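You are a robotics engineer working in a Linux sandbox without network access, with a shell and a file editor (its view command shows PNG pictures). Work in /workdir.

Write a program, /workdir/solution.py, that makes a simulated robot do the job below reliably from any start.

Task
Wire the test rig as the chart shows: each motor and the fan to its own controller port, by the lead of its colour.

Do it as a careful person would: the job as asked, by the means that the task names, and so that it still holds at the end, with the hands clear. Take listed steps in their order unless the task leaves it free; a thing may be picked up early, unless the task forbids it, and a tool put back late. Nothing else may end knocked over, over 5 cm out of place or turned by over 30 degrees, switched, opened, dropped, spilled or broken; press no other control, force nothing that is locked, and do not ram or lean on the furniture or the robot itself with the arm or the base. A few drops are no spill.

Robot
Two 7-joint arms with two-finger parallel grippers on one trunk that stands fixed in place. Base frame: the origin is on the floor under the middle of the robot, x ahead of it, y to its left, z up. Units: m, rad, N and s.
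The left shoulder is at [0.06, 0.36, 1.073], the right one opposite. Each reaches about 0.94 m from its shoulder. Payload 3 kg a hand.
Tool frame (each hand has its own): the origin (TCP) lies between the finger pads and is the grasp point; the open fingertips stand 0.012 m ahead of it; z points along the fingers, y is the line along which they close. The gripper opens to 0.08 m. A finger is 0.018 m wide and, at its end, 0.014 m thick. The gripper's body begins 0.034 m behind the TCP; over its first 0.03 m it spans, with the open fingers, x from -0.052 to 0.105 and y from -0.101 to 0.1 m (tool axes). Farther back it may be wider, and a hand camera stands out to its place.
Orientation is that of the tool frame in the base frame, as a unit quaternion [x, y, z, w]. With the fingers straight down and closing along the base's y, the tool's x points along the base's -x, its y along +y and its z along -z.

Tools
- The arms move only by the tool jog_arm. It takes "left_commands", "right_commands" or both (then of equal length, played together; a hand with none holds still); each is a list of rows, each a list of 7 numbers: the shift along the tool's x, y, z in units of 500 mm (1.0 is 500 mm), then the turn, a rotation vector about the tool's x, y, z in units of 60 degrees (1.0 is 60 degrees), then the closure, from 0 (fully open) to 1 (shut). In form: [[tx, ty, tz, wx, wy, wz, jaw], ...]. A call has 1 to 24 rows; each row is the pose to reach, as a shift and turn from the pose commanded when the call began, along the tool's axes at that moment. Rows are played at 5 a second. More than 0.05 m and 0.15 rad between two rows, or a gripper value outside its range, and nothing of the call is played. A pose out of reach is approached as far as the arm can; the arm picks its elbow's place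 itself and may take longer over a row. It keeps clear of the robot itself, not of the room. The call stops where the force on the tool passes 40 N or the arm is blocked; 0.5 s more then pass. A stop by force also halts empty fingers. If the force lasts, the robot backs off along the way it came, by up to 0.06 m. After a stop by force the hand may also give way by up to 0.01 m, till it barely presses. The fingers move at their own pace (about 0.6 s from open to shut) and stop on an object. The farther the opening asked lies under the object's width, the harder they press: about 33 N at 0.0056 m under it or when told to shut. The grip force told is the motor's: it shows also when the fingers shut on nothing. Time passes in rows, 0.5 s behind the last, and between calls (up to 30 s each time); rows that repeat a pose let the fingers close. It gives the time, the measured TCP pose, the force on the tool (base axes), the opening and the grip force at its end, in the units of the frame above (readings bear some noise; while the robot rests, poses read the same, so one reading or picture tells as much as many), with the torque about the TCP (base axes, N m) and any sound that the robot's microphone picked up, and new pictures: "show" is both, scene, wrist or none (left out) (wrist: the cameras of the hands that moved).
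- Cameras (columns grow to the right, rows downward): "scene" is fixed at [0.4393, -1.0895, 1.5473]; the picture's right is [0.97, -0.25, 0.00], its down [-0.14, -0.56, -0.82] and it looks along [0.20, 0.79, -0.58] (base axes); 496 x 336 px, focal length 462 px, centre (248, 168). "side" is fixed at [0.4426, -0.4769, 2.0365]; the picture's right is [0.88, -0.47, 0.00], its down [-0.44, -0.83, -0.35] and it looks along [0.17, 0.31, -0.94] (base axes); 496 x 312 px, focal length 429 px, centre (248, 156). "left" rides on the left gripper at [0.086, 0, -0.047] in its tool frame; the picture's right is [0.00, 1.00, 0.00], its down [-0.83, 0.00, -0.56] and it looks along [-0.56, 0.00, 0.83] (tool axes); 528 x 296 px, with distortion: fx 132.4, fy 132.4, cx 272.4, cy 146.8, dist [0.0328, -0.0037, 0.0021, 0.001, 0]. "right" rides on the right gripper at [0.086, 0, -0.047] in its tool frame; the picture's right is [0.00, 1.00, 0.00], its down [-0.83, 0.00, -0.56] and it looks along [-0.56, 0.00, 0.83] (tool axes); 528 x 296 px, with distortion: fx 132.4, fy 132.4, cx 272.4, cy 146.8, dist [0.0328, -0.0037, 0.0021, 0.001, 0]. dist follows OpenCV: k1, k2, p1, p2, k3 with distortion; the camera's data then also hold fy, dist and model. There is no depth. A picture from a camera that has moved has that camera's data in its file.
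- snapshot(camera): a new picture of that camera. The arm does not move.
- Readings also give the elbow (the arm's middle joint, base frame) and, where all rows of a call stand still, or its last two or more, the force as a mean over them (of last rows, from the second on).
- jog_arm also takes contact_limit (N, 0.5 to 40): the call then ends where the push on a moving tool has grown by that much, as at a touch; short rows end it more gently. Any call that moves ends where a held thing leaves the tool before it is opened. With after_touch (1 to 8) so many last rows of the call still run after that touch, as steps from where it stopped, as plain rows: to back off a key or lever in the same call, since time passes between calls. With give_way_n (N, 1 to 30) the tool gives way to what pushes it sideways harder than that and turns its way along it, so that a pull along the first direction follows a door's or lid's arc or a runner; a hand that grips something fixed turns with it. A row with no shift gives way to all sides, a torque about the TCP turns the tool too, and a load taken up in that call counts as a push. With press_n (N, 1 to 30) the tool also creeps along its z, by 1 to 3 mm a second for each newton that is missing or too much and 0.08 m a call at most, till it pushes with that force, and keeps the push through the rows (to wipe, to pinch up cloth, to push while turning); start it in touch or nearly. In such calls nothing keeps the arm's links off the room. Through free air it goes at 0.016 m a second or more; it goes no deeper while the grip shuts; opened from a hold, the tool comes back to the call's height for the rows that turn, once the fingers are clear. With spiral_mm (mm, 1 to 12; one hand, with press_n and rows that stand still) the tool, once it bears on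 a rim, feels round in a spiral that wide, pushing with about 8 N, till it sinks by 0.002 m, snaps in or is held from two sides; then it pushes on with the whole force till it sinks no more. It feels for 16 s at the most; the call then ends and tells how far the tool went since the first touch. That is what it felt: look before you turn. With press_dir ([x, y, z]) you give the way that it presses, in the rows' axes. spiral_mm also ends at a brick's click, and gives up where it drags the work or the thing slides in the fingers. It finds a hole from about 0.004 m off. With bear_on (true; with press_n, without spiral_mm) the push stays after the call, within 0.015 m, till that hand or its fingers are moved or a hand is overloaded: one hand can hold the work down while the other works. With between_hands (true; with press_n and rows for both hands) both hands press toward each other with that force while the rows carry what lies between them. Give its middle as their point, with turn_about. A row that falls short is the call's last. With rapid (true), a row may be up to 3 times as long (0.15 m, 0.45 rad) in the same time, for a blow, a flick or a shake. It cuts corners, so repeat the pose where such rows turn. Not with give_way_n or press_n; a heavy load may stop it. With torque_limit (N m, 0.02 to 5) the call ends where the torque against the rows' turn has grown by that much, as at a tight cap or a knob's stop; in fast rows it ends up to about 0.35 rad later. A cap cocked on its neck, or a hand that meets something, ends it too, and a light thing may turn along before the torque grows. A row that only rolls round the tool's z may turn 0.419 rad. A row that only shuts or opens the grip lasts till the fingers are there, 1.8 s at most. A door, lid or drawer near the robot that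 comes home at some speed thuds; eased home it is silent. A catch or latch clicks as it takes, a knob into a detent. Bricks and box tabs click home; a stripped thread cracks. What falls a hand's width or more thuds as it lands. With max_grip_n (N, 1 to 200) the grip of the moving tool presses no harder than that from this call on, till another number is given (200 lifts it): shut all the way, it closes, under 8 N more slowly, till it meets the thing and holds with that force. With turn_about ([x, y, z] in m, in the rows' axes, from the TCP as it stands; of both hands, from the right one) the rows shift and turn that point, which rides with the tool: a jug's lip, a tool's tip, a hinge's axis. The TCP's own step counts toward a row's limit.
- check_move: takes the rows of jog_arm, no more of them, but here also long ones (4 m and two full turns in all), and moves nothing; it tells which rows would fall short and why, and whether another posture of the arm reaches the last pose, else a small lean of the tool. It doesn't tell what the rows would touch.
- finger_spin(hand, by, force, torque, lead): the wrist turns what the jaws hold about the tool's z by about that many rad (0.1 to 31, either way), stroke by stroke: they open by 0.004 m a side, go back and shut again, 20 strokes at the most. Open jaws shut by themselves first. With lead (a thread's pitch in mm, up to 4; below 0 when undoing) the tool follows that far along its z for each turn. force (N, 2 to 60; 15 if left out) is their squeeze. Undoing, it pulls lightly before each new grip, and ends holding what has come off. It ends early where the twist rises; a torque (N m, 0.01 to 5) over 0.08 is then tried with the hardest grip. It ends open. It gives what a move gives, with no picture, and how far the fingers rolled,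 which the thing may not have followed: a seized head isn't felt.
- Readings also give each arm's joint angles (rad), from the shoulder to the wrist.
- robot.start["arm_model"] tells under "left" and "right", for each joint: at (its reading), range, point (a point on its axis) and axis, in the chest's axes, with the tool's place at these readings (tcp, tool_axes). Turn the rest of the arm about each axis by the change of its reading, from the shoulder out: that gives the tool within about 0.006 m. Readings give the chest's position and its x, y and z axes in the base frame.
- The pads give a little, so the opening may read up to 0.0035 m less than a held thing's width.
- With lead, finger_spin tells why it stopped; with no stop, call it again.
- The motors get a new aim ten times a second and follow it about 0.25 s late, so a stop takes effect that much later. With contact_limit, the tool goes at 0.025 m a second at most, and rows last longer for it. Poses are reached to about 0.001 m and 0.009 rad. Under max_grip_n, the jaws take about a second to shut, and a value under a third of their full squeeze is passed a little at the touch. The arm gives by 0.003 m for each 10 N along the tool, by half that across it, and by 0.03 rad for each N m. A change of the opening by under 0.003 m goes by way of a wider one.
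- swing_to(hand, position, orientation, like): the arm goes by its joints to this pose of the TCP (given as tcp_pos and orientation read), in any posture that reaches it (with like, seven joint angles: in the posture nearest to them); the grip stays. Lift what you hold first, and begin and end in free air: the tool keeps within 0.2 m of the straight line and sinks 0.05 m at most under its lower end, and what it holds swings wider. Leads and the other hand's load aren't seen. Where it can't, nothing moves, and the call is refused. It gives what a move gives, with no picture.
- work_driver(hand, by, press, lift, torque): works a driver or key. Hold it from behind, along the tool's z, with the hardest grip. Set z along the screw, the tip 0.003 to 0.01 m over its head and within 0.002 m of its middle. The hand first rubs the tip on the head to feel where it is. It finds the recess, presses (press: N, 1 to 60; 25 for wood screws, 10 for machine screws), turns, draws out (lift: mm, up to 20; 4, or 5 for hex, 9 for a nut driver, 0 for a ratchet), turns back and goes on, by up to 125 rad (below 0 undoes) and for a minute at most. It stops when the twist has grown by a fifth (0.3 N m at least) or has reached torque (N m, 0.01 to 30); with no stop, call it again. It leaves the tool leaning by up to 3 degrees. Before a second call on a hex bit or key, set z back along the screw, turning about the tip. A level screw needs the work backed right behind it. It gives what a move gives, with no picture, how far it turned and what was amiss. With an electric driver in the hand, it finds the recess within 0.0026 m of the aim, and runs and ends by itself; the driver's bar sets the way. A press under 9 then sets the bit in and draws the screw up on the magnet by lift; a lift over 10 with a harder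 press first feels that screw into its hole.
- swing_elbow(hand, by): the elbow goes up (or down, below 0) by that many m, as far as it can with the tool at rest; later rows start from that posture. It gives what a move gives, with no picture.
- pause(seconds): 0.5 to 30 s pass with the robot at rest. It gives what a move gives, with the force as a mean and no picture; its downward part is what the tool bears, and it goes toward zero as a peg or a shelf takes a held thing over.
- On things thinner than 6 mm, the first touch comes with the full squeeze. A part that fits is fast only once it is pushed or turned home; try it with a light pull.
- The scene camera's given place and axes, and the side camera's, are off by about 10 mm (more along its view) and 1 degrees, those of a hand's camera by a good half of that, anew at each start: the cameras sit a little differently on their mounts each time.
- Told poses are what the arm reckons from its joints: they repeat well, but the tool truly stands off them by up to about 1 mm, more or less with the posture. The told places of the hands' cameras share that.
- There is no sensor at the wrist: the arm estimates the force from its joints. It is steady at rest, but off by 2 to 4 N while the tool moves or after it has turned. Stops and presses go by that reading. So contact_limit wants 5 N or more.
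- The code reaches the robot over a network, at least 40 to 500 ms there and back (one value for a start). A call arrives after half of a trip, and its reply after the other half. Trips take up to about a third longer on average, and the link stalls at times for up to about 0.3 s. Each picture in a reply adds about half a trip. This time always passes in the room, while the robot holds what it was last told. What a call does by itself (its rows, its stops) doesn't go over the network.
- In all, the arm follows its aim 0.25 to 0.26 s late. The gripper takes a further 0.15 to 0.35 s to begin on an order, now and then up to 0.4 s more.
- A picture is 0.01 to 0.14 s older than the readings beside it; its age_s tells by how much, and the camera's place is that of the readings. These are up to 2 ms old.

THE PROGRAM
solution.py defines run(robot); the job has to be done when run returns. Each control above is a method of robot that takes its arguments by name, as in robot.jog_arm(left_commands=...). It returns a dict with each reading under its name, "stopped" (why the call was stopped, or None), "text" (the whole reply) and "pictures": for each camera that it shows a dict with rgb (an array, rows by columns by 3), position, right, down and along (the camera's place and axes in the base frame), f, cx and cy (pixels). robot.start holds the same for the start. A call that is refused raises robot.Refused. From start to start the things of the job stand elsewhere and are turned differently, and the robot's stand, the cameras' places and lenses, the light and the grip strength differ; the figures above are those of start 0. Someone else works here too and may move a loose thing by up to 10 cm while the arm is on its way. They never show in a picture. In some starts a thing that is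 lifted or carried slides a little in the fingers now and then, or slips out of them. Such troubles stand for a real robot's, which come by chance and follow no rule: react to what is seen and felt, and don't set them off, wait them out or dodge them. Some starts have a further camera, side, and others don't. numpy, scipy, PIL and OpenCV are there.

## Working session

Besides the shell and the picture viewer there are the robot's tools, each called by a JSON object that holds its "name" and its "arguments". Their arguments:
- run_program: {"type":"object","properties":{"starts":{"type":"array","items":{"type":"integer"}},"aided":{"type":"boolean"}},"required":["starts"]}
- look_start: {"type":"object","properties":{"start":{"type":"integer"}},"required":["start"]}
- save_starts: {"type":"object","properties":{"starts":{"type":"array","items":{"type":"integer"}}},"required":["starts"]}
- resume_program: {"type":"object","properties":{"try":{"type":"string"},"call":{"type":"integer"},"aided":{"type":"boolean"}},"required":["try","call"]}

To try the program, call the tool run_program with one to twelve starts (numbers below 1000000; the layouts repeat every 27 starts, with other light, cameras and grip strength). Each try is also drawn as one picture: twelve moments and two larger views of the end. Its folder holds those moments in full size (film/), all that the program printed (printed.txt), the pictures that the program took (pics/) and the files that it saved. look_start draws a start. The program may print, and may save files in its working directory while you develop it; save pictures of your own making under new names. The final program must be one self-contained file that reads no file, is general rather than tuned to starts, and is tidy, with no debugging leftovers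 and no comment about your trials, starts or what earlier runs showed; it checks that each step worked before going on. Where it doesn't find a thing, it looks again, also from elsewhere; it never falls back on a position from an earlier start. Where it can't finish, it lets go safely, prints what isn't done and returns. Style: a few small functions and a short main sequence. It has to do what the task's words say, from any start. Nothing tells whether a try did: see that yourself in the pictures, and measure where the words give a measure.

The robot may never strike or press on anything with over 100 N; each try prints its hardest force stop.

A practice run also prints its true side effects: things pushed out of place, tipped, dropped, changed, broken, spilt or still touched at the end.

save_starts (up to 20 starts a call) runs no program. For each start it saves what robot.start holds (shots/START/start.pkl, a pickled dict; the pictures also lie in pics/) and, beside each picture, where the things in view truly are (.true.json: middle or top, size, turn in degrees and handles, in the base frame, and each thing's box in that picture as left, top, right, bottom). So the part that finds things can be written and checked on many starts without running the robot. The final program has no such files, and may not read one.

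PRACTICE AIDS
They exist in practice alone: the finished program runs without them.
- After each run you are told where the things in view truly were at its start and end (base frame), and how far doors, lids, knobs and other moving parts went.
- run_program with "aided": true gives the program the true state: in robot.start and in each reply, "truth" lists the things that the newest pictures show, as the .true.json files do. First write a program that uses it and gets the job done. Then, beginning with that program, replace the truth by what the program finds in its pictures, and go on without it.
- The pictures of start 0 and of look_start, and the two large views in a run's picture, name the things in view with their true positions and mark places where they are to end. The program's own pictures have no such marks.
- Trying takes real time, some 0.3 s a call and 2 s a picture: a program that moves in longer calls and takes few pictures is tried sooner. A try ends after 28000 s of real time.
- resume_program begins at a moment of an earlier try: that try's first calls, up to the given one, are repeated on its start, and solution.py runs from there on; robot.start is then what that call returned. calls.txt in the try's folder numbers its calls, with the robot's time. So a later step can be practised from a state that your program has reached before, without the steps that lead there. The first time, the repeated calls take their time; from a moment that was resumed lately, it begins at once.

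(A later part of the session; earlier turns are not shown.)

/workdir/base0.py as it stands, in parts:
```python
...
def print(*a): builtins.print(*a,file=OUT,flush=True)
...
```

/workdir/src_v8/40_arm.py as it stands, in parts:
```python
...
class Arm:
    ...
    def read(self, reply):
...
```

View /workdir/runs/035_start196/film.png

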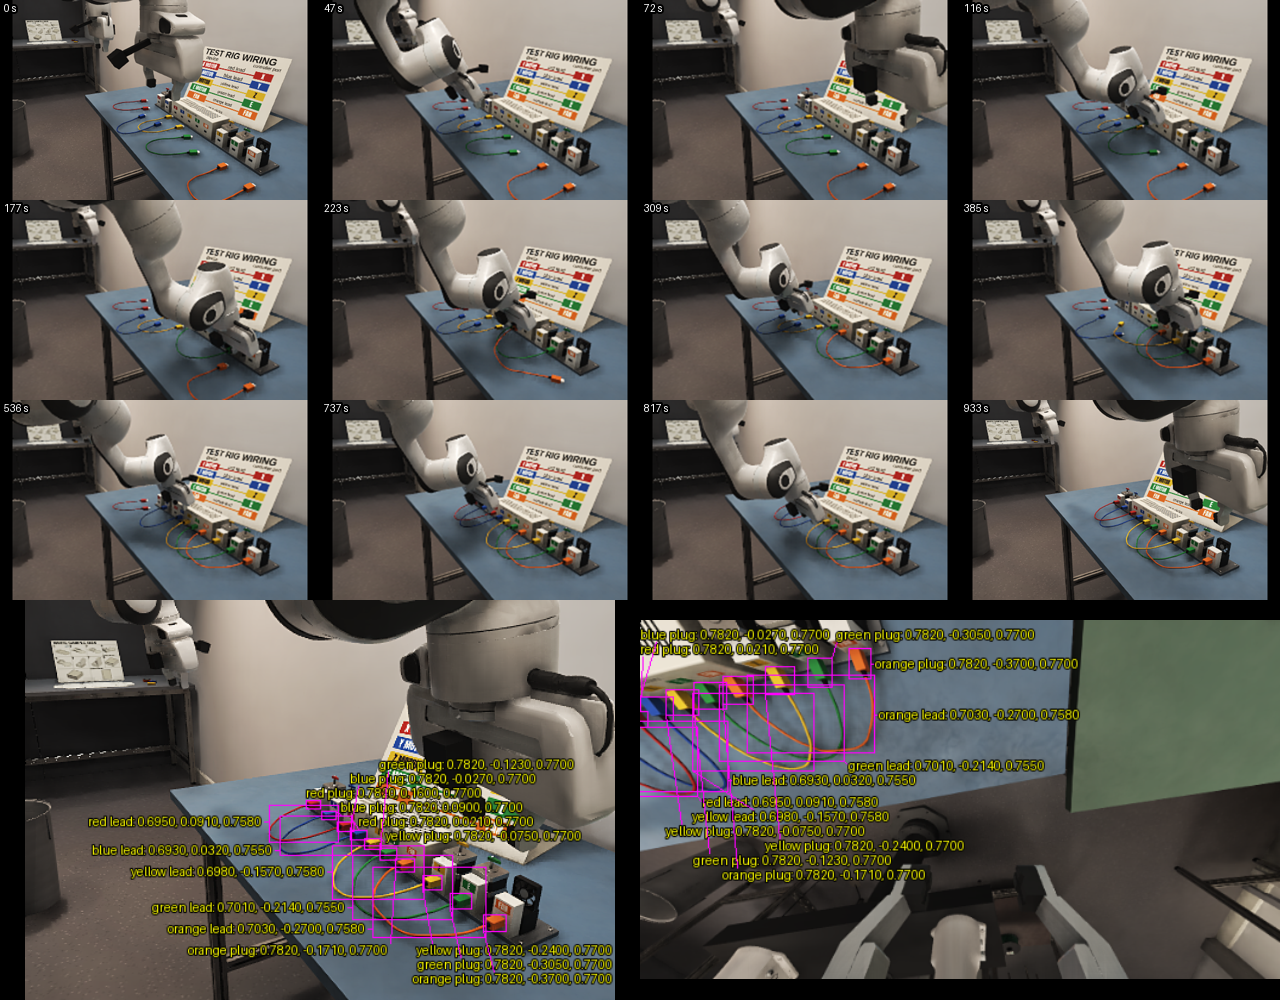

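```bash
cd /workdir && cat pat.py; sed -n '50,60p' runs/035_start216/calls.txt | cut -c1-90; sed -n '339,360p' runs/035_start220/calls.txt | cut -c1-110; echo; sed -n '353,376p' runs/035_start238/calls.txt | cut -c1-110; cat src/90_job.py src/80_hand.py | grep -v "note(\|# DBG"
```

```text
import glob,sys,re,os
for d in sorted(glob.glob(f'runs/{sys.argv[1]}_*')):
    C=[l.split() for l in open(d+'/calls.txt')];C=[c for c in C if c[3]!='swing_to']
    S=[i for i,c in enumerate(C) if c[3]=='snapshot'][18:]
    out=[];prev=0;run=1
    for a,b in zip(S,S[1:]):
        g=b-a
        if g>4: out.append((g,int(C[a][0]),run));run=1
        else: run+=1
    s=' '.join(f'{g}@{n}' + (f'(looks{r})' if r>5 else '') for g,n,r in out)
    s=re.sub(r'\b[78]@\d+ (10|11)@\d+( |$)','IN ',s)
    print(d[9:],os.path.getsize(d+'/printed.txt'),s)
50 82.0 s snapshot
51 87.6 s jog_arm
52 89.1 s jog_arm
53 89.3 s snapshot
54 91.0 s jog_arm
55 91.2 s snapshot
56 92.6 s jog_arm
57 92.8 s snapshot
58 96.0 s jog_arm
59 97.3 s jog_arm
60 99.6 s jog_arm
339 582.6 s snapshot
340 586.8 s jog_arm
341 587.8 s jog_arm
342 591.6 s jog_arm
343 593.8 s jog_arm
344 595.1 s jog_arm
345 597.0 s jog_arm
346 599.3 s jog_arm
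347 601.0 s swing_to
348 604.3 s jog_arm
349 604.5 s snapshot
350 605.4 s jog_arm
351 605.6 s snapshot
352 610.3 s jog_arm
353 612.0 s jog_arm
354 612.1 s snapshot
355 613.7 s jog_arm
356 613.9 s snapshot
357 615.2 s jog_arm
358 615.4 s snapshot
359 619.9 s jog_arm
360 621.1 s jog_arm

353 582.7 s snapshot
354 585.1 s jog_arm
355 586.3 s jog_arm
356 588.5 s jog_arm
357 590.2 s jog_arm
358 592.8 s jog_arm
359 599.5 s jog_arm
360 599.6 s snapshot
361 601.8 s jog_arm
362 607.6 s jog_arm
363 624.6 s jog_arm
364 626.7 s jog_arm
365 632.4 s jog_arm
366 633.6 s jog_arm
367 635.3 s jog_arm
368 636.9 s jog_arm
369 638.1 s jog_arm
370 639.9 s jog_arm
371 641.5 s jog_arm
372 642.5 s swing_to
373 643.3 s jog_arm
374 643.4 s snapshot
375 645.9 s jog_arm
376 646.0 s snapshot
# ---------------------------------------------------------------- the job

# Places (x, y outwards) to look from, one after the other, and the least score of a plug seen by then.
LOOKOUTS = [(0.63, 0.17, 1.2), (0.56, 0.20, 1.2), (0.66, 0.13, 1.2), (0.62, 0.36, 1.2), (0.59, 0.13, 0.95)]
MOST_STEPS, MOST_SETBACKS = 75, 9


class Job:
    """What is known of the wiring so far, and the choice of the next thing to do."""

    def __init__(self, arms):
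        self.arms, self.rig = arms, arms[0].rig
        self.sockets = set(range(len(self.rig.seats)))
        self.filled, self.latched = set(), set()
        self.views, self.errands = [], []
        self.tries, self.setbacks, self.used_spots = Counter(), Counter(), defaultdict(list)
        self.bad_hands, self.laid_ready = [], None

    def look_over(self):
        """Find the filled sockets and the loose plugs, from further places while one is missing."""
        self.views, sightings, were_filled = [], defaultdict(list), self.filled
        for x, y, least_score in LOOKOUTS:
            for arm in self.arms:
                arm.move(watch_pose(arm, x, y))
                self.views.append(arm.look())
            self.filled = filled_sockets(self.views, self.rig) & set(self.tries)
            self.errands = []
            for colour in HUES:
                for view in self.views[-2:]:
                    sightings[colour] += loose_plugs(view, self.rig, self.filled | were_filled, colour)
                plugs = best_plugs(sightings[colour], len(self.rig.pair(colour) - self.filled), least_score)
                self.errands += errands_for(self.rig, self.filled, colour, plugs)
            if len(self.errands) + len(self.filled) == len(self.sockets):
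                break
        self.latched &= self.filled
        for errand in self.errands:
            errand.follow_cord(self.views[:2])
        for errand in self.errands:
            errand.lies_on = {rival.colour for rival in self.rivals(errand)
                              if lies_on(self.views[:2], errand.trace, rival.trace)}

    def view_of(self, errand):
        return min(self.views, key=lambda view: np.linalg.norm(view.camera.p - errand.plug.p))

    def rivals(self, errand):
        return [other for other in self.errands if other.colour != errand.colour]

    def obstacles(self, colour):
        return sum(errand.hinders(colour) for errand in self.errands)

    def wiring_cost(self, errand):
        """Wiring a plug now is bad where it would bury other plugs, drag other leads or twist its own."""
        seat = self.rig.seats[errand.socket]
        cord, lack = cord_between(seat, errand.partner)
        gaps = np.array([nearest_pair(cord[:, :2], rival.plug.p[None, :2])[0] for rival in self.rivals(errand)])
        buries = any(np.linalg.norm(seat.local(other.plug.p)[:2] / [0.06, 0.04]) < 1
                     for other in self.errands if other.socket != errand.socket)
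        to_others = self.obstacles(errand.colour) + 5 * buries + np.exp(-(gaps / 0.03) ** 2).sum()
        to_itself = 8 * lack + 20 * errand.twist(seat) + 5 * (errand.partner.p - errand.plug.p) @ seat.R[:, 0]
        begun = 2 * len(self.rig.pair(errand.colour) & self.filled) + (errand.socket == self.laid_ready)
        return to_others + to_itself - begun - 0.3 * len(errand.lies_on)

    def aside_cost(self, errand):
        """Laying a plug aside pays where it lies free and little else holds up the lead that it hinders."""
        rivals = self.rivals(errand)
        left_over = [self.obstacles(rival.colour) - errand.hinders(rival.colour)
                     for rival in rivals if errand.hinders(rival.colour) > 0.5]
        return (ASIDE_COST + 0.3 * min(left_over, default=30) + 2 * len(self.used_spots[errand.socket])
                + UPSET_COST * sum(errand.colour in rival.lies_on for rival in rivals)
                + 10 * max(0, 0.12 + self.rig.seats[errand.socket].local(errand.plug.p)[0]))

    def cost(self, errand):
        """Drawing a plug out by its cord is the last resort, and the next thing after three setbacks."""
        if errand.hidden:
            cost = -5 if self.setbacks[errand.socket] % 4 == 3 else 100
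        else:
            cost = 5 * covering(self.view_of(errand), errand.colour, errand.plug)
            cost += self.aside_cost(errand) if errand.aside else self.wiring_cost(errand)
        return cost + 0.25 * self.tries[errand.socket] ** 2

    def options(self):
        ends = {socket: self.rig.seats[socket] for socket in self.filled}
        for errand in self.errands:
            ends[errand.socket] = errand.plug
            yield from (errand, replace(errand, aside=True))
        for socket in self.sockets - self.filled:
            for other in self.rig.pair(self.rig.colours[socket]) & set(ends) - {socket}:
                yield Errand(self.rig, socket, None, ends[other], hidden=True)

    def find_spot(self, arm, errand, grip, spots):
        """The first good spot where the arm can lay the plug down with this grip, or None."""
        for spot, share in product(spots[:1] + spots[5:60:10], (0.2, 0.5, 0.75)):
            spot = spot.nudged([0, 0, 0, 0, 0, share * errand.plug.yaw])
            if can_visit(arm, self.filled, grip.hand, grip.hand_for(spot, errand.partner)):
                return spot
        return None

    def plan(self, arm, errand, views):
        """A cost, a grip, whether the plug can go straight in with it, and a spot to lay it otherwise."""
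        rivals = self.rivals(errand) if errand.aside else []
        spots = resting_places(errand, self.views[:2], self.used_spots[errand.socket], rivals)
        grips = []
        for cost, grip in grips_on(errand, views):
            failures = sum(np.linalg.norm(grip.hand.p - hand.p) < 0.008 for hand in self.bad_hands)
            grips.append((cost + failures + 0.7 * (not errand.aside and not grip.can_plug_in), grip))
        reachable = ((cost, grip) for cost, grip in sorted(grips, key=lambda pair: pair[0])
                     if can_visit(arm, self.filled, grip.way_in[0], grip.hand, grip.way_out[-1]))
        for cost, grip in islice(reachable, 12):
            spot = self.find_spot(arm, errand, grip, spots)
            straight_in = (grip.can_plug_in and not errand.aside
                           and can_visit(arm, self.filled, grip.hand, arm.rig.seats[errand.socket] @ HOLD))
            if straight_in or spot:
                return cost + (not straight_in), grip, straight_in, spot or errand.plug
        return np.inf, None, False, None

    def choose(self):
        for errand in sorted(self.options(), key=self.cost):
            errand.follow_cord(self.views)
            middle = errand.plug.p[1] + self.rig.seats[errand.socket].p[1]
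            costs = [self.plan(arm, errand, [self.view_of(errand)])[0] - 2 * arm.side * middle for arm in self.arms]
            if min(costs) < np.inf:
                arm = self.arms[np.argmin(costs)]
                return arm, replace(errand, rig=arm.rig)
        raise Trouble("no loose plug is in sight and within reach")

    def attend(self, arm, errand):
        """Put the plug in, or else lay it down out of the way or where that can be done next time."""
        views = close_views(arm, errand.plug)
        if not errand.hidden:
            errand.plug = measure_plug(views, arm.rig, self.filled, errand.colour, errand.plug.p)
        errand.follow_cord(views + self.views * errand.hidden)
        _, grip, straight_in, spot = self.plan(arm, errand, views)
        if grip is None:
            raise Trouble(f"the {errand.colour} plug cannot be gripped")
        self.bad_hands.append(grip.hand)
        take(arm, grip)
        lift_out(arm, grip)
        self.bad_hands.pop()
        if straight_in and holds(arm, PLUG_WIDTH) and plug_in(arm, errand):
            self.filled.add(errand.socket)
            return
        lay_down(arm, grip.hand_for(spot, errand.partner), (-1) ** self.tries[errand.socket])
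        self.used_spots[errand.socket].append(spot)
        self.laid_ready = None if errand.aside else errand.socket

    @contextmanager
    def turn_of(self, arm, socket):
        """Clear the way for one arm's work on a socket, and bring it back empty-handed whatever happens."""
        if self.tries.total() >= MOST_STEPS or self.setbacks[socket] >= MOST_SETBACKS:
            raise Trouble("too many tries have failed")
        self.tries[socket] += 1
        self.laid_ready = None
        for other in set(self.arms) - {arm}:
            other.move(park_pose(other))
        try:
            yield
            self.setbacks[socket] = 0
        except Trouble:
            self.setbacks[socket] += 1
            let_go_safely(arm)
        tell(self.rig.colours[socket])
        withdraw(arm)

    def wire_one(self):
        self.latched.clear()
        arm, errand = self.choose()
        with self.turn_of(arm, errand.socket):
            self.attend(arm, errand)

    def try_latches(self):
        """Work on one lead can prise another's plug loose, so each is tried again once all are in."""
        for socket in sorted(self.filled - self.latched):
            arm = max(self.arms, key=lambda arm: arm.side * self.rig.seats[socket].p[1])
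            with self.turn_of(arm, socket):
                reseat(arm, socket)
                self.latched.add(socket)

    def undone(self):
        sockets = self.sockets - self.filled or self.sockets - self.latched
        return [colour for colour in HUES if self.rig.pair(colour) & sockets]


@spied
def run(robot):
    arms = [Arm(robot, "left"), Arm(robot, "right")]
    undone = list(HUES)
    try:
        boot(robot, arms) or survey(robot, arms)
        job = Job(arms)
        keep(job)
        job.look_over()
        while undone := job.undone():
            if job.filled == job.sockets:
                job.try_latches()
            else:
                job.wire_one()
            job.look_over()
    except Trouble as trouble:
        print(f"Not wired: {', '.join(undone)} ({trouble}).")
    for arm in arms:
        arm.move(park_pose(arm))
# ---------------------------------------------------------------- handling a plug

def holds(arm, width):
    """Whether the fingers are shut on something of this width; their pads give by a millimetre."""
    return abs(arm.width + 0.001 - width) < 0.0011


def lower(arm, *way):
    """Come straight down to a pose and go on through further ones, gently; False if something is in the way."""
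    arm.move(way[0].shifted(0.02 * UP), step=0.015, dwell=1)
    arm.move(*way, step=0.004, dwell=1, contact_limit=8)
    return np.linalg.norm(arm.pose.p - way[-1].p) < 0.0035


def take(arm, grip):
    arm.opening = grip.opening
    arm.move(arm.pose.shifted(0.01 * UP), grip.hand.shifted(grip.entry + LIFT))
    down = lower(arm, *grip.way_in, grip.hand)
    if not down:
        raise Trouble("something is in the fingers' way")
    arm.grip(0)
    caught = 0.0012 < arm.width < 0.0045 if grip.behind else holds(arm, PLUG_WIDTH) or holds(arm, PLUG_HEIGHT)
    if not caught:
        raise Trouble("the fingers did not shut on the lead alone")


def carry(arm, *goals):
    width = arm.width
    if not arm.move(*goals, step=0.02, contact_limit=12) or arm.width < max(width / 3, 0.0006):
        raise Trouble("the plug was lost or held back on the way")


def lift_out(arm, grip):
    """Draw a gripped plug out from under other cords, then take it up and back, clear of the rig."""
    if grip.exit.any():
        arm.move(*grip.way_out, step=0.01, contact_limit=7)
    raised = Pose([*arm.pose.p[:2], grip.hand.p[2]] + LIFT, grip.hand.R)
    depth = arm.rig.frame.local(raised.p)[0]
    carry(arm, raised, raised.shifted(-max(0, depth + 0.045) * arm.rig.frame.R[:, 0]))


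def let_go(arm):
    """Open a little among the leads and wide above them; rising towards the rig slackens a caught cord."""
    arm.grip(max(arm.width + 0.002, 0.024))
    slack = np.clip(-0.07 - arm.rig.frame.local(arm.pose.p)[0], 0, 0.025) * arm.rig.frame.R[:, 0]
    arm.move(arm.pose.shifted(0.4 * LIFT), arm.pose.shifted(LIFT + slack), step=0.02)
    arm.grip(0.05)


def lay_down(arm, hand, way):
    """Put the plug on the bench; if it is held by its broad sides, tip it over that way to lie flat."""
    carry(arm, hand.shifted(LIFT))
    lower(arm, hand)
    if holds(arm, PLUG_HEIGHT):
        arm.grip(0.03)
        raised = arm.pose.shifted(0.006 * UP)
        arm.move(raised, raised.nudged([0, 0.028 * way, 0, 0, 0, 0]), step=0.005, contact_limit=8)
    let_go(arm)


def let_go_safely(arm):
    """Set down whatever the fingers hold, right where they are."""
    if arm.opening == 0 and arm.width > 0.001:
        drop = arm.pose.p[2] - arm.rig.rest_z - HOLD.p[2]
        arm.shift(-max(0, drop - 0.002) * UP, step=0.004, contact_limit=6)
    let_go(arm)


def withdraw(arm):
    arm.move(arm.pose.shifted(0.035 * UP), watch_pose(arm))
    if abs(arm.joints - arm.posture).max() > 0.15:
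        arm.swing(watch_pose(arm), arm.posture)


def sits_well(arm, colour):
    """Whether a plug of this colour lies between the fingers, with no other cord across it."""
    view = arm.look()
    plug = arm.pose @ HOLD.inverse()
    top = view.shows([colour], plug.place(lattice(np.linspace(-0.009, 0.009, 10), [-0.004, 0, 0.004], [0.0065])))
    return holds(arm, PLUG_WIDTH) and top.mean() > 0.25 and covering(view, colour, plug) < 0.1


def strain(arm, by):
    """Load the held plug along its socket, 3 N for each millimetre, and ease off; returns how far it went."""
    before, ahead = arm.pose.p, arm.rig.frame.R[:, 0]
    arm.shift(by * ahead, step=0.003, dwell=2)
    went = (arm.pose.p - before) @ ahead
    arm.shift((max(went, 0) - by) * ahead)
    return went


def has_latched(arm):
    """Try the held plug with a pull too light to undo its latch."""
    return strain(arm, -0.0023) > -0.001


def push_home(arm):
    """Feel the plug into the socket ahead of it; True if it clicks and stays."""
    for force in (20, 27):
        start, ahead = arm.pose.p, arm.rig.frame.R[:, 0] @ arm.pose.R
        arm.play([arm.pose] * 3, press_n=force, spiral_mm=5, press_dir=ahead.tolist())
        if "snap" in arm.heard:
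            return has_latched(arm)
        if np.linalg.norm(arm.pose.p - start) < 0.007:
            break
    return False


def plug_in(arm, errand):
    """Take the held plug to its socket; False if it is still in the hand afterwards."""
    hand, ahead = arm.rig.seats[errand.socket] @ HOLD, arm.rig.frame.R[:, 0]
    over = hand.shifted(0.024 * UP - 0.028 * ahead)
    carry(arm, over)
    if not sits_well(arm, errand.colour):
        return False
    arm.move(hand.shifted(0.002 * UP - 0.018 * ahead), hand.shifted(-0.012 * ahead), step=0.005, contact_limit=9)
    if arm.width > PLUG_WIDTH / 2 and arm.pose.p[2] < hand.p[2] + 0.003 and push_home(arm):
        let_go(arm)
        return True
    carry(arm, arm.pose.shifted(-0.014 * ahead), over)
    return False


def sag_of(arm, socket):
    """The angle by which the plug in a socket hangs down from its tip, or 0 if it sits about level."""
    seat = arm.rig.seats[socket]
    plug, misfit = fit_plug(close_views(arm, seat), arm.rig.colours[socket], seat, PROPPED)
    sag = -seat.local(plug.place([-PLUG_NOSE, 0, 0]))[2] / (PLUG_NOSE + TIP[..., 0].mean())
    return np.clip(sag, -0.14, 0.14) if misfit < 0.7 and abs(sag) > 0.05 else 0


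def reseat(arm, socket):
    """Level a plug that is in its socket, press it home and try its latch; draw it out if it will not hold."""
    place, tip = (arm.rig.seats[socket] @ Pose([x, 0, 0]) for x in (-0.002, TIP[..., 0].mean()))
    for _ in range(3):
        sag = sag_of(arm, socket)
        take(arm, Grip(place, place))
        if sag:
            arm.move(tip.nudged([0, 0, 0, 0, sag, 0]) @ tip.inverse() @ arm.pose, dwell=2)
        strain(arm, 0.007)
        if not (has_latched(arm) or push_home(arm)):
            carry(arm, arm.pose.shifted(-0.06 * place.R[:, 0]))
            raise Trouble("the plug does not latch")
        let_go(arm)
        if not sag:
            break
```

```bash
cd /workdir && sed -i 's/\[18:\]/[20:]/' pat.py && python - <<'E'
import cv2,glob,numpy as np
def snap(d,call):
    C=[l.split() for l in open(d+'/calls.txt')];S=[int(c[0]) for c in C if c[3]=='snapshot']
    F=[f for f in sorted(glob.glob(d+'/pics/*.png')) if not f.split('/')[-1].startswith('000')]
    assert len(F)==len(S),(len(F),len(S))
    return cv2.imread(F[S.index(call)])[:, 90:450]
r=lambda n:f'runs/035_start{n}'
print(open(r(231)+'/calls.txt').read().split('\n')[386:404])
im=np.vstack([np.hstack([snap(r(238),353),snap(r(238),360),snap(r(238),374)]),np.hstack([snap(r(220),339),snap(r(220),358),snap(r(231),389)])])
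cv2.imwrite('v/a.png',cv2.resize(im,None,fx=1.6,fy=1.6,interpolation=cv2.INTER_CUBIC))
E
```

```text
['387 732.0 s snapshot', '388 733.7 s jog_arm', '389 734.0 s snapshot', '390 738.1 s jog_arm', '391 739.3 s jog_arm', '392 742.9 s jog_arm', '393 744.5 s jog_arm', '394 745.9 s jog_arm', '395 747.9 s jog_arm', '396 749.9 s jog_arm', '397 753.3 s jog_arm', '398 753.6 s snapshot', '399 754.8 s jog_arm', '400 755.0 s snapshot', '401 759.8 s jog_arm', '402 761.4 s jog_arm', '403 761.7 s snapshot', '404 763.5 s jog_arm']
```

View /workdir/v/a.png

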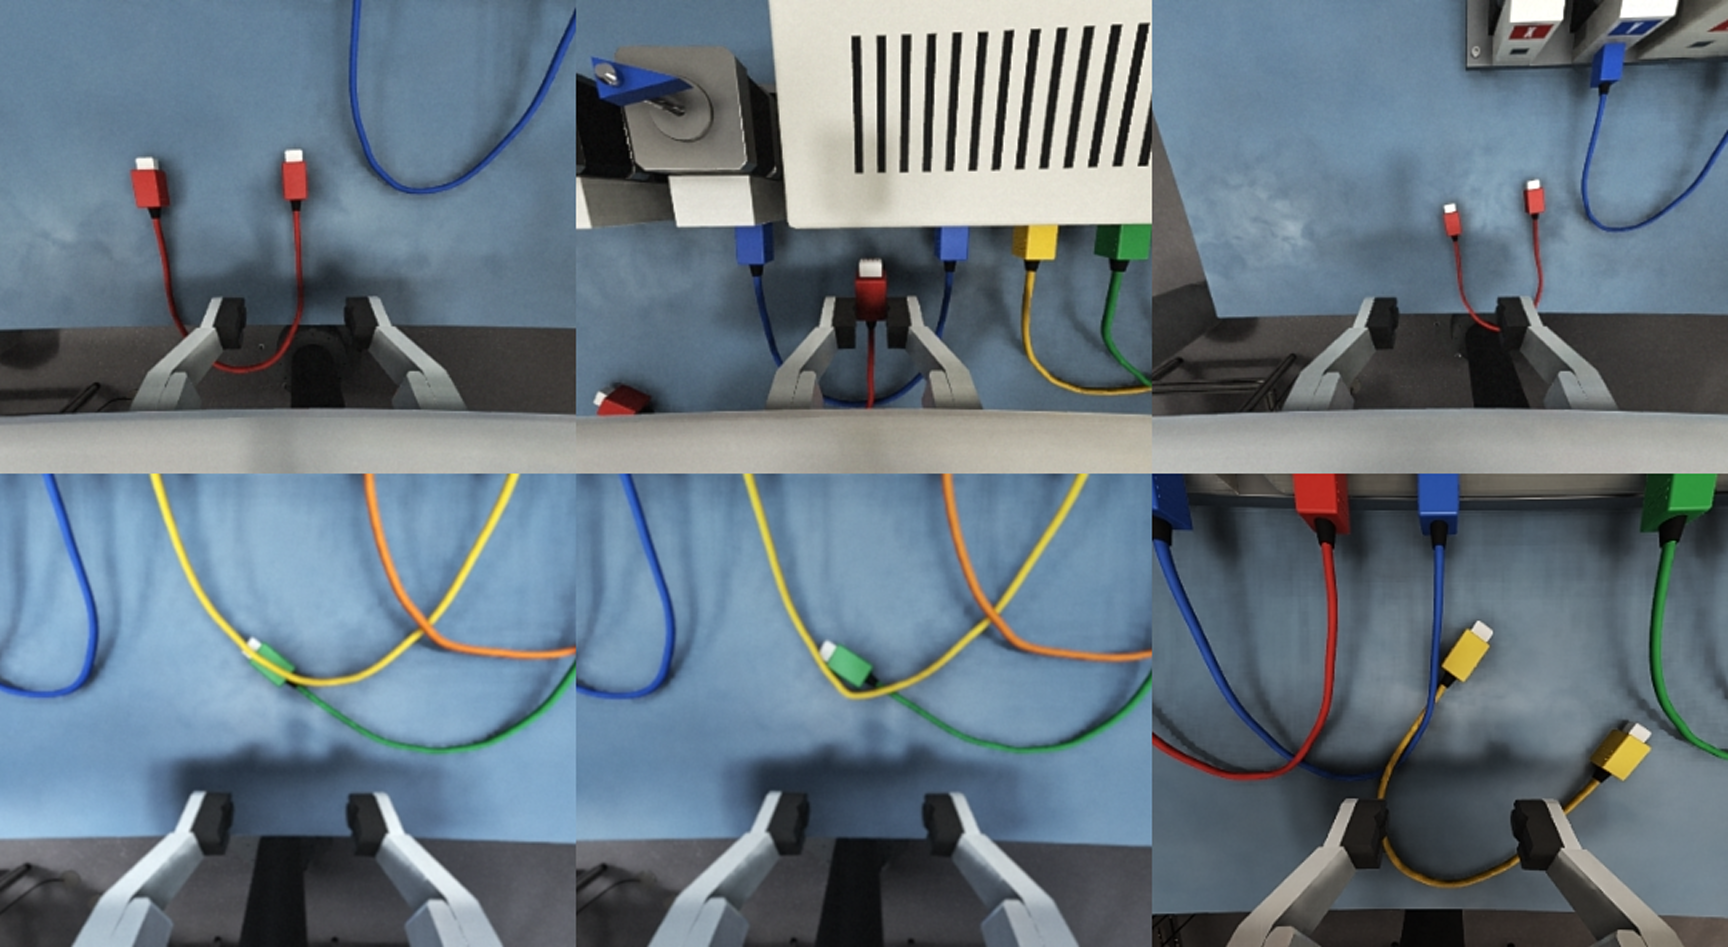

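{"name": "run_program", "arguments": {"starts": [244,245,248,249,251,252,253,254,255,257,259,260]}}

```text
start 244: the program ran to its end; ended at 1061 s after 536 calls; force stops 0; side effects: none; picture: runs/036_start244/film.png
truly, at the start (base frame, m): red lead middle [0.593, 0.249, 0.743]; red plug middle [0.697, 0.238, 0.746], turned -125.0 degrees; red plug middle [0.64, 0.156, 0.746], turned -124.0 degrees; blue lead middle [0.664, 0.19, 0.755]; blue plug middle [0.756, 0.239, 0.746], turned -94.0 degrees; blue plug middle [0.75, 0.14, 0.746], turned -94.0 degrees; yellow lead middle [0.655, -0.009, 0.743]; yellow plug middle [0.723, 0.071, 0.746], turned -69.0 degrees; yellow plug middle [0.758, -0.023, 0.746], turned -69.0 degrees; green lead middle [0.656, -0.124, 0.743]; green plug middle [0.758, -0.1, 0.746], turned -105.0 degrees; green plug middle [0.731, -0.197, 0.746], turned -105.0 degrees; orange lead middle [0.679, -0.325, 0.743]; orange plug middle [0.772, -0.278, 0.746], turned -92.0 degrees; orange plug middle [0.769, -0.378, 0.746], turned -92.0 degrees
truly, at the end (base frame, m): red lead middle [0.694, 0.19, 0.761]; red plug middle [0.782, 0.26, 0.77], turned -90.0 degrees; red plug middle [0.782, 0.121, 0.771], turned -90.0 degrees; blue lead middle [0.694, 0.128, 0.761]; blue plug middle [0.782, 0.19, 0.77], turned -90.0 degrees; blue plug middle [0.782, 0.073, 0.77], turned -90.0 degrees; yellow lead middle [0.698, -0.057, 0.756]; yellow plug middle [0.782, 0.025, 0.77], turned -90.0 degrees; yellow plug middle [0.782, -0.14, 0.77], turned -91.0 degrees; green lead middle [0.701, -0.114, 0.755]; green plug middle [0.782, -0.023, 0.77], turned -90.0 degrees; green plug middle [0.782, -0.205, 0.77], turned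 -90.0 degrees; orange lead middle [0.703, -0.17, 0.759]; orange plug middle [0.782, -0.071, 0.77], turned -90.0 degrees; orange plug middle [0.782, -0.27, 0.77], turned -90.0 degrees

start 245: the program ran to its end; ended at 1105 s after 551 calls; force stops 0; side effects: none; picture: runs/036_start245/film.png
truly, at the start (base frame, m): red lead middle [0.651, 0.218, 0.743]; red plug middle [0.756, 0.212, 0.746], turned -122.0 degrees; red plug middle [0.703, 0.127, 0.746], turned -122.0 degrees; blue lead middle [0.563, -0.014, 0.743]; blue plug middle [0.653, 0.039, 0.746], turned -89.0 degrees; blue plug middle [0.656, -0.061, 0.746], turned -89.0 degrees; yellow lead middle [0.679, -0.119, 0.743]; yellow plug middle [0.759, -0.045, 0.746], turned -82.0 degrees; yellow plug middle [0.773, -0.144, 0.746], turned -82.0 degrees; green lead middle [0.668, -0.242, 0.743]; green plug middle [0.754, -0.183, 0.746], turned -84.0 degrees; green plug middle [0.764, -0.282, 0.746], turned -84.0 degrees; orange lead middle [0.603, -0.505, 0.743]; orange plug middle [0.672, -0.427, 0.746], turned -70.0 degrees; orange plug middle [0.706, -0.521, 0.746], turned -70.0 degrees
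truly, at the end (base frame, m): red lead middle [0.694, 0.041, 0.758]; red plug middle [0.782, 0.11, 0.77], turned -90.0 degrees; red plug middle [0.782, -0.029, 0.77], turned -90.0 degrees; blue lead middle [0.693, -0.018, 0.756]; blue plug middle [0.782, 0.04, 0.77], turned -90.0 degrees; blue plug middle [0.782, -0.077, 0.77], turned -90.0 degrees; yellow lead middle [0.699, -0.215, 0.758]; yellow plug middle [0.782, -0.125, 0.77], turned -90.0 degrees; yellow plug middle [0.782, -0.29, 0.77], turned -90.0 degrees; green lead middle [0.702, -0.271, 0.754]; green plug middle [0.782, -0.173, 0.77], turned -90.0 degrees; green plug middle [0.782, -0.355, 0.77], turned -90.0 degrees; orange lead middle [0.703, -0.32, 0.758]; orange plug middle [0.782, -0.221, 0.77], turned -90.0 degrees; orange plug middle [0.782, -0.42, 0.77], turned -90.0 degrees

start 248: the program ran to its end; ended at 856 s after 550 calls; force stops 0; side effects: none; picture: runs/036_start248/film.png
truly, at the start (base frame, m): red lead middle [0.547, 0.269, 0.742]; red plug middle [0.65, 0.282, 0.746], turned -111.0 degrees; red plug middle [0.614, 0.189, 0.747], turned -112.0 degrees; blue lead middle [0.65, 0.191, 0.743]; blue plug middle [0.754, 0.2, 0.746], turned -114.0 degrees; blue plug middle [0.713, 0.108, 0.746], turned -114.0 degrees; yellow lead middle [0.68, 0.02, 0.743]; yellow plug middle [0.774, 0.064, 0.746], turned -94.0 degrees; yellow plug middle [0.768, -0.036, 0.746], turned -94.0 degrees; green lead middle [0.661, -0.147, 0.743]; green plug middle [0.748, -0.09, 0.746], turned -86.0 degrees; green plug middle [0.756, -0.19, 0.746], turned -86.0 degrees; orange lead middle [0.669, -0.39, 0.743]; orange plug middle [0.716, -0.297, 0.746], turned -56.0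 degrees; orange plug middle [0.772, -0.38, 0.746], turned -56.0 degrees
truly, at the end (base frame, m): red lead middle [0.695, 0.141, 0.757]; red plug middle [0.783, 0.21, 0.77], turned -90.0 degrees; red plug middle [0.782, 0.071, 0.77], turned -90.0 degrees; blue lead middle [0.693, 0.082, 0.755]; blue plug middle [0.782, 0.14, 0.77], turned -90.0 degrees; blue plug middle [0.782, 0.023, 0.77], turned -90.0 degrees; yellow lead middle [0.698, -0.107, 0.757]; yellow plug middle [0.782, -0.025, 0.77], turned -90.0 degrees; yellow plug middle [0.782, -0.19, 0.77], turned -90.0 degrees; green lead middle [0.7, -0.162, 0.755]; green plug middle [0.782, -0.073, 0.77], turned -90.0 degrees; green plug middle [0.782, -0.255, 0.77], turned -91.0 degrees; orange lead middle [0.703, -0.22, 0.759]; orange plug middle [0.782, -0.121, 0.77], turned -90.0 degrees; orange plug middle [0.782, -0.32, 0.77], turned -90.0 degrees

start 249: the program ran to its end; ended at 1091 s after 557 calls; force stops 0; side effects: none; picture: runs/036_start249/film.png
truly, at the start (base frame, m): red lead middle [0.614, 0.192, 0.743]; red plug middle [0.661, 0.285, 0.746], turned -56.0 degrees; red plug middle [0.717, 0.202, 0.746], turned -56.0 degrees; blue lead middle [0.526, 0.021, 0.741]; blue plug middle [0.623, 0.059, 0.746], turned -97.0 degrees; blue plug middle [0.611, -0.04, 0.746], turned -97.0 degrees; yellow lead middle [0.654, -0.156, 0.743]; yellow plug middle [0.742, -0.097, 0.746], turned -84.0 degrees; yellow plug middle [0.748, -0.196, 0.746], turned -83.0 degrees; green lead middle [0.648, -0.238, 0.744]; green plug middle [0.711, -0.154, 0.747], turned -65.0 degrees; green plug middle [0.751, -0.246, 0.746], turned -65.0 degrees; orange lead middle [0.693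, -0.402, 0.743]; orange plug middle [0.741, -0.31, 0.746], turned -56.0 degrees; orange plug middle [0.797, -0.393, 0.746], turned -56.0 degrees
truly, at the end (base frame, m): red lead middle [0.695, 0.14, 0.756]; red plug middle [0.783, 0.21, 0.77], turned -90.0 degrees; red plug middle [0.782, 0.071, 0.77], turned -90.0 degrees; blue lead middle [0.693, 0.081, 0.757]; blue plug middle [0.783, 0.139, 0.77], turned -90.0 degrees; blue plug middle [0.782, 0.023, 0.77], turned -90.0 degrees; yellow lead middle [0.698, -0.108, 0.756]; yellow plug middle [0.782, -0.025, 0.771], turned -90.0 degrees; yellow plug middle [0.782, -0.19, 0.77], turned -90.0 degrees; green lead middle [0.7, -0.164, 0.758]; green plug middle [0.782, -0.073, 0.77], turned -90.0 degrees; green plug middle [0.782, -0.255, 0.77], turned -90.0 degrees; orange lead middle [0.703, -0.22, 0.761]; orange plug middle [0.782, -0.121, 0.77], turned -90.0 degrees; orange plug middle [0.782, -0.32, 0.771], turned -90.0 degrees

start 251: the program ran to its end; ended at 910 s after 562 calls; force stops 0; side effects: none; picture: runs/036_start251/film.png
truly, at the start (base frame, m): red lead middle [0.522, 0.119, 0.742]; red plug middle [0.609, 0.176, 0.746], turned -85.0 degrees; red plug middle [0.617, 0.077, 0.746], turned -84.0 degrees; blue lead middle [0.56, 0.049, 0.743]; blue plug middle [0.628, 0.126, 0.746], turned -75.0 degrees; blue plug middle [0.668, 0.012, 0.747], turned -85.0 degrees; yellow lead middle [0.651, -0.003, 0.743]; yellow plug middle [0.714, 0.081, 0.746], turned -68.0 degrees; yellow plug middle [0.755, -0.011, 0.746], turned -65.0 degrees; green lead middle [0.654, -0.189, 0.743]; green plug middle [0.742, -0.132, 0.746], turned -84.0 degrees; green plug middle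 [0.748, -0.232, 0.746], turned -87.0 degrees; orange lead middle [0.634, -0.231, 0.744]; orange plug middle [0.731, -0.191, 0.746], turned -97.0 degrees; orange plug middle [0.72, -0.29, 0.746], turned -96.0 degrees
truly, at the end (base frame, m): red lead middle [0.695, 0.14, 0.756]; red plug middle [0.782, 0.21, 0.77], turned -90.0 degrees; red plug middle [0.782, 0.071, 0.771], turned -90.0 degrees; blue lead middle [0.693, 0.081, 0.757]; blue plug middle [0.782, 0.14, 0.77], turned -90.0 degrees; blue plug middle [0.782, 0.023, 0.77], turned -90.0 degrees; yellow lead middle [0.697, -0.108, 0.758]; yellow plug middle [0.782, -0.025, 0.77], turned -90.0 degrees; yellow plug middle [0.782, -0.19, 0.771], turned -90.0 degrees; green lead middle [0.701, -0.164, 0.755]; green plug middle [0.782, -0.073, 0.77], turned -90.0 degrees; green plug middle [0.782, -0.255, 0.77], turned -90.0 degrees; orange lead middle [0.703, -0.22, 0.759]; orange plug middle [0.782, -0.121, 0.77], turned -90.0 degrees; orange plug middle [0.782, -0.32, 0.77], turned -90.0 degrees

start 252: the program ran to its end; ended at 1012 s after 578 calls; force stops 0; side effects: none; picture: runs/036_start252/film.png
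truly, at the start (base frame, m): red lead middle [0.609, 0.285, 0.743]; red plug middle [0.71, 0.311, 0.746], turned -104.0 degrees; red plug middle [0.685, 0.214, 0.746], turned -104.0 degrees; blue lead middle [0.67, 0.127, 0.743]; blue plug middle [0.744, 0.2, 0.746], turned -74.0 degrees; blue plug middle [0.771, 0.104, 0.746], turned -74.0 degrees; yellow lead middle [0.642, -0.043, 0.743]; yellow plug middle [0.743, -0.003, 0.746], turned -113.0 degrees; yellow plug middle [0.704, -0.095, 0.746], turned -113.0 degrees; green lead middle [0.595, -0.162, 0.743]; green plug middle [0.642, -0.069, 0.747], turned -56.0 degrees; green plug middle [0.699, -0.151, 0.746], turned -56.0 degrees; orange lead middle [0.531, -0.3, 0.741]; orange plug middle [0.63, -0.269, 0.746], turned -101.0 degrees; orange plug middle [0.611, -0.367, 0.746], turned -101.0 degrees
truly, at the end (base frame, m): red lead middle [0.695, 0.14, 0.757]; red plug middle [0.782, 0.21, 0.77], turned -90.0 degrees; red plug middle [0.782, 0.071, 0.77], turned -90.0 degrees; blue lead middle [0.693, 0.082, 0.756]; blue plug middle [0.782, 0.14, 0.77], turned -90.0 degrees; blue plug middle [0.782, 0.023, 0.77], turned -90.0 degrees; yellow lead middle [0.708, -0.127, 0.758]; yellow plug middle [0.782, -0.025, 0.77], turned -90.0 degrees; yellow plug middle [0.782, -0.19, 0.77], turned -90.0 degrees; green lead middle [0.701, -0.163, 0.755]; green plug middle [0.782, -0.073, 0.77], turned -90.0 degrees; green plug middle [0.782, -0.255, 0.77], turned -91.0 degrees; orange lead middle [0.703, -0.221, 0.757]; orange plug middle [0.782, -0.121, 0.77], turned -90.0 degrees; orange plug middle [0.782, -0.32, 0.77], turned -90.0 degrees

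start 253: the program ran to its end; ended at 862 s after 591 calls; force stops 0; side effects: none; picture: runs/036_start253/film.png
truly, at the start (base frame, m): red lead middle [0.668, 0.222, 0.743]; red plug middle [0.731, 0.305, 0.746], turned -66.0 degrees; red plug middle [0.772, 0.213, 0.746], turned -66.0 degrees; blue lead middle [0.645, 0.082, 0.743]; blue plug middle [0.726, 0.148, 0.746], turned -80.0 degrees; blue plug middle [0.744, 0.049, 0.746], turned -80.0 degrees; yellow lead middle [0.654, -0.048, 0.743]; yellow plug middle [0.749, -0.005, 0.746], turned -94.0 degrees; yellow plug middle [0.741, -0.105, 0.746], turned -94.0 degrees; green lead middle [0.635, -0.102, 0.744]; green plug middle [0.731, -0.061, 0.746], turned -95.0 degrees; green plug middle [0.721, -0.161, 0.746], turned -95.0 degrees; orange lead middle [0.538, -0.212, 0.742]; orange plug middle [0.642, -0.209, 0.746], turned -117.0 degrees; orange plug middle [0.597, -0.298, 0.746], turned -117.0 degrees
truly, at the end (base frame, m): red lead middle [0.695, 0.14, 0.757]; red plug middle [0.783, 0.209, 0.77], turned -90.0 degrees; red plug middle [0.782, 0.071, 0.77], turned -90.0 degrees; blue lead middle [0.693, 0.081, 0.756]; blue plug middle [0.782, 0.139, 0.77], turned -90.0 degrees; blue plug middle [0.782, 0.023, 0.77], turned -90.0 degrees; yellow lead middle [0.698, -0.108, 0.756]; yellow plug middle [0.782, -0.025, 0.77], turned -90.0 degrees; yellow plug middle [0.782, -0.19, 0.77], turned -90.0 degrees; green lead middle [0.7, -0.164, 0.757]; green plug middle [0.782, -0.074, 0.77], turned -90.0 degrees; green plug middle [0.782, -0.255, 0.77], turned -90.0 degrees; orange lead middle [0.703, -0.221, 0.759]; orange plug middle [0.782, -0.121, 0.77], turned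 -90.0 degrees; orange plug middle [0.782, -0.321, 0.77], turned -90.0 degrees

start 254: the program ran to its end; ended at 948 s after 552 calls; force stops 0; side effects: none; picture: runs/036_start254/film.png
truly, at the start (base frame, m): red lead middle [0.548, 0.208, 0.742]; red plug middle [0.605, 0.295, 0.746], turned -62.0 degrees; red plug middle [0.652, 0.207, 0.747], turned -62.0 degrees; blue lead middle [0.523, 0.1, 0.741]; blue plug middle [0.617, 0.145, 0.746], turned -93.0 degrees; blue plug middle [0.612, 0.045, 0.746], turned -93.0 degrees; yellow lead middle [0.673, 0.2, 0.743]; yellow plug middle [0.773, 0.229, 0.746], turned -103.0 degrees; yellow plug middle [0.751, 0.131, 0.746], turned -103.0 degrees; green lead middle [0.564, -0.106, 0.743]; green plug middle [0.631, -0.027, 0.746], turned -69.0 degrees; green plug middle [0.667, -0.12, 0.746], turned -69.0 degrees; orange lead middle [0.583, -0.213, 0.743]; orange plug middle [0.687, -0.21, 0.746], turned -117.0 degrees; orange plug middle [0.642, -0.299, 0.746], turned -117.0 degrees
truly, at the end (base frame, m): red lead middle [0.695, 0.24, 0.757]; red plug middle [0.783, 0.31, 0.77], turned -90.0 degrees; red plug middle [0.783, 0.171, 0.77], turned -90.0 degrees; blue lead middle [0.693, 0.182, 0.756]; blue plug middle [0.783, 0.24, 0.77], turned -90.0 degrees; blue plug middle [0.782, 0.123, 0.77], turned -90.0 degrees; yellow lead middle [0.697, -0.008, 0.757]; yellow plug middle [0.782, 0.075, 0.77], turned -90.0 degrees; yellow plug middle [0.782, -0.09, 0.77], turned -90.0 degrees; green lead middle [0.701, -0.064, 0.755]; green plug middle [0.782, 0.027, 0.77], turned -90.0 degrees; green plug middle [0.782, -0.155, 0.77], turned -91.0 degrees; orange lead middle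 [0.703, -0.12, 0.758]; orange plug middle [0.782, -0.021, 0.77], turned -90.0 degrees; orange plug middle [0.782, -0.22, 0.77], turned -91.0 degrees

start 255: the program ran to its end; ended at 889 s after 572 calls; force stops 0; side effects: none; picture: runs/036_start255/film.png
truly, at the start (base frame, m): red lead middle [0.541, 0.095, 0.742]; red plug middle [0.602, 0.179, 0.746], turned -65.0 degrees; red plug middle [0.645, 0.089, 0.746], turned -65.0 degrees; blue lead middle [0.654, 0.12, 0.743]; blue plug middle [0.741, 0.179, 0.746], turned -85.0 degrees; blue plug middle [0.75, 0.079, 0.746], turned -85.0 degrees; yellow lead middle [0.604, -0.035, 0.743]; yellow plug middle [0.705, -0.009, 0.746], turned -104.0 degrees; yellow plug middle [0.681, -0.106, 0.746], turned -104.0 degrees; green lead middle [0.662, -0.209, 0.743]; green plug middle [0.74, -0.139, 0.746], turned -77.0 degrees; green plug middle [0.763, -0.237, 0.746], turned -77.0 degrees; orange lead middle [0.599, -0.407, 0.743]; orange plug middle [0.646, -0.314, 0.746], turned -56.0 degrees; orange plug middle [0.703, -0.397, 0.746], turned -56.0 degrees
truly, at the end (base frame, m): red lead middle [0.695, 0.14, 0.758]; red plug middle [0.782, 0.21, 0.77], turned -90.0 degrees; red plug middle [0.782, 0.071, 0.77], turned -90.0 degrees; blue lead middle [0.693, 0.081, 0.756]; blue plug middle [0.782, 0.14, 0.77], turned -90.0 degrees; blue plug middle [0.782, 0.023, 0.77], turned -90.0 degrees; yellow lead middle [0.698, -0.107, 0.756]; yellow plug middle [0.782, -0.025, 0.77], turned -90.0 degrees; yellow plug middle [0.782, -0.19, 0.77], turned -90.0 degrees; green lead middle [0.701, -0.164, 0.755]; green plug middle [0.782, -0.073, 0.77], turned -90.0 degrees; green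 plug middle [0.782, -0.255, 0.77], turned -90.0 degrees; orange lead middle [0.703, -0.22, 0.759]; orange plug middle [0.782, -0.121, 0.77], turned -90.0 degrees; orange plug middle [0.782, -0.32, 0.77], turned -90.0 degrees

start 257: the program ran to its end; ended at 1063 s after 643 calls; force stops 0; side effects: none; picture: runs/036_start257/film.png
truly, at the start (base frame, m): red lead middle [0.683, 0.281, 0.743]; red plug middle [0.787, 0.276, 0.746], turned -121.0 degrees; red plug middle [0.735, 0.191, 0.746], turned -121.0 degrees; blue lead middle [0.63, -0.019, 0.743]; blue plug middle [0.705, 0.054, 0.746], turned -75.0 degrees; blue plug middle [0.732, -0.043, 0.746], turned -75.0 degrees; yellow lead middle [0.657, -0.038, 0.745]; yellow plug middle [0.751, 0.012, 0.746], turned -96.0 degrees; yellow plug middle [0.741, -0.088, 0.746], turned -96.0 degrees; green lead middle [0.576, -0.142, 0.743]; green plug middle [0.664, -0.086, 0.746], turned -86.0 degrees; green plug middle [0.671, -0.186, 0.746], turned -86.0 degrees; orange lead middle [0.632, -0.337, 0.743]; orange plug middle [0.719, -0.279, 0.746], turned -85.0 degrees; orange plug middle [0.727, -0.379, 0.746], turned -85.0 degrees
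truly, at the end (base frame, m): red lead middle [0.695, 0.14, 0.755]; red plug middle [0.783, 0.21, 0.77], turned -90.0 degrees; red plug middle [0.782, 0.07, 0.77], turned -90.0 degrees; blue lead middle [0.693, 0.081, 0.756]; blue plug middle [0.783, 0.139, 0.77], turned -90.0 degrees; blue plug middle [0.783, 0.023, 0.77], turned -90.0 degrees; yellow lead middle [0.7, -0.115, 0.758]; yellow plug middle [0.782, -0.026, 0.77], turned -89.0 degrees; yellow plug middle [0.782, -0.19, 0.77], turned -90.0 degrees; green lead middle [0.701, -0.166, 0.754]; green plug middle [0.782, -0.073, 0.77], turned -89.0 degrees; green plug middle [0.782, -0.255, 0.77], turned -90.0 degrees; orange lead middle [0.706, -0.223, 0.755]; orange plug middle [0.782, -0.122, 0.77], turned -90.0 degrees; orange plug middle [0.782, -0.321, 0.77], turned -90.0 degrees

start 259: the program ran to its end; ended at 892 s after 538 calls; force stops 0; side effects: none; picture: runs/036_start259/film.png
truly, at the start (base frame, m): red lead middle [0.641, 0.262, 0.743]; red plug middle [0.718, 0.333, 0.746], turned -76.0 degrees; red plug middle [0.742, 0.236, 0.746], turned -76.0 degrees; blue lead middle [0.576, 0.043, 0.743]; blue plug middle [0.677, 0.065, 0.747], turned -108.0 degrees; blue plug middle [0.65, -0.033, 0.746], turned -108.0 degrees; yellow lead middle [0.67, 0.044, 0.743]; yellow plug middle [0.772, 0.065, 0.746], turned -107.0 degrees; yellow plug middle [0.743, -0.031, 0.746], turned -107.0 degrees; green lead middle [0.609, -0.157, 0.743]; green plug middle [0.714, -0.152, 0.746], turned -116.0 degrees; green plug middle [0.67, -0.242, 0.746], turned -116.0 degrees; orange lead middle [0.56, -0.382, 0.743]; orange plug middle [0.63, -0.305, 0.746], turned -71.0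 degrees; orange plug middle [0.663, -0.399, 0.746], turned -71.0 degrees
truly, at the end (base frame, m): red lead middle [0.695, 0.14, 0.758]; red plug middle [0.782, 0.21, 0.77], turned -90.0 degrees; red plug middle [0.782, 0.071, 0.77], turned -90.0 degrees; blue lead middle [0.693, 0.081, 0.756]; blue plug middle [0.783, 0.14, 0.77], turned -90.0 degrees; blue plug middle [0.782, 0.023, 0.77], turned -90.0 degrees; yellow lead middle [0.697, -0.108, 0.758]; yellow plug middle [0.782, -0.025, 0.77], turned -90.0 degrees; yellow plug middle [0.782, -0.19, 0.77], turned -90.0 degrees; green lead middle [0.701, -0.164, 0.755]; green plug middle [0.782, -0.073, 0.77], turned -90.0 degrees; green plug middle [0.782, -0.255, 0.77], turned -90.0 degrees; orange lead middle [0.703, -0.221, 0.758]; orange plug middle [0.782, -0.121, 0.77], turned -89.0 degrees; orange plug middle [0.782, -0.32, 0.77], turned -90.0 degrees

start 260: the program ran to its end; ended at 999 s after 530 calls; force stops 0; side effects: none; picture: runs/036_start260/film.png
truly, at the start (base frame, m): red lead middle [0.588, 0.192, 0.743]; red plug middle [0.634, 0.286, 0.746], turned -55.0 degrees; red plug middle [0.692, 0.204, 0.746], turned -55.0 degrees; blue lead middle [0.658, 0.043, 0.743]; blue plug middle [0.713, 0.131, 0.746], turned -61.0 degrees; blue plug middle [0.762, 0.044, 0.746], turned -60.0 degrees; yellow lead middle [0.654, -0.166, 0.747]; yellow plug middle [0.734, -0.1, 0.746], turned -80.0 degrees; yellow plug middle [0.751, -0.198, 0.746], turned -80.0 degrees; green lead middle [0.556, -0.064, 0.743]; green plug middle [0.657, -0.039, 0.746], turned -105.0 degrees; green plug middle [0.632, -0.135, 0.746], turned -105.0 degrees; orange lead middle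 [0.589, -0.303, 0.743]; orange plug middle [0.693, -0.3, 0.746], turned -117.0 degrees; orange plug middle [0.647, -0.389, 0.746], turned -117.0 degrees
truly, at the end (base frame, m): red lead middle [0.695, 0.14, 0.758]; red plug middle [0.782, 0.209, 0.77], turned -90.0 degrees; red plug middle [0.782, 0.07, 0.77], turned -90.0 degrees; blue lead middle [0.693, 0.081, 0.755]; blue plug middle [0.783, 0.139, 0.77], turned -90.0 degrees; blue plug middle [0.782, 0.022, 0.77], turned -90.0 degrees; yellow lead middle [0.699, -0.109, 0.758]; yellow plug middle [0.782, -0.026, 0.77], turned -89.0 degrees; yellow plug middle [0.782, -0.19, 0.771], turned -90.0 degrees; green lead middle [0.699, -0.165, 0.758]; green plug middle [0.782, -0.074, 0.77], turned -89.0 degrees; green plug middle [0.782, -0.255, 0.77], turned -90.0 degrees; orange lead middle [0.703, -0.22, 0.757]; orange plug middle [0.782, -0.122, 0.77], turned -90.0 degrees; orange plug middle [0.782, -0.32, 0.77], turned -90.0 degrees
```

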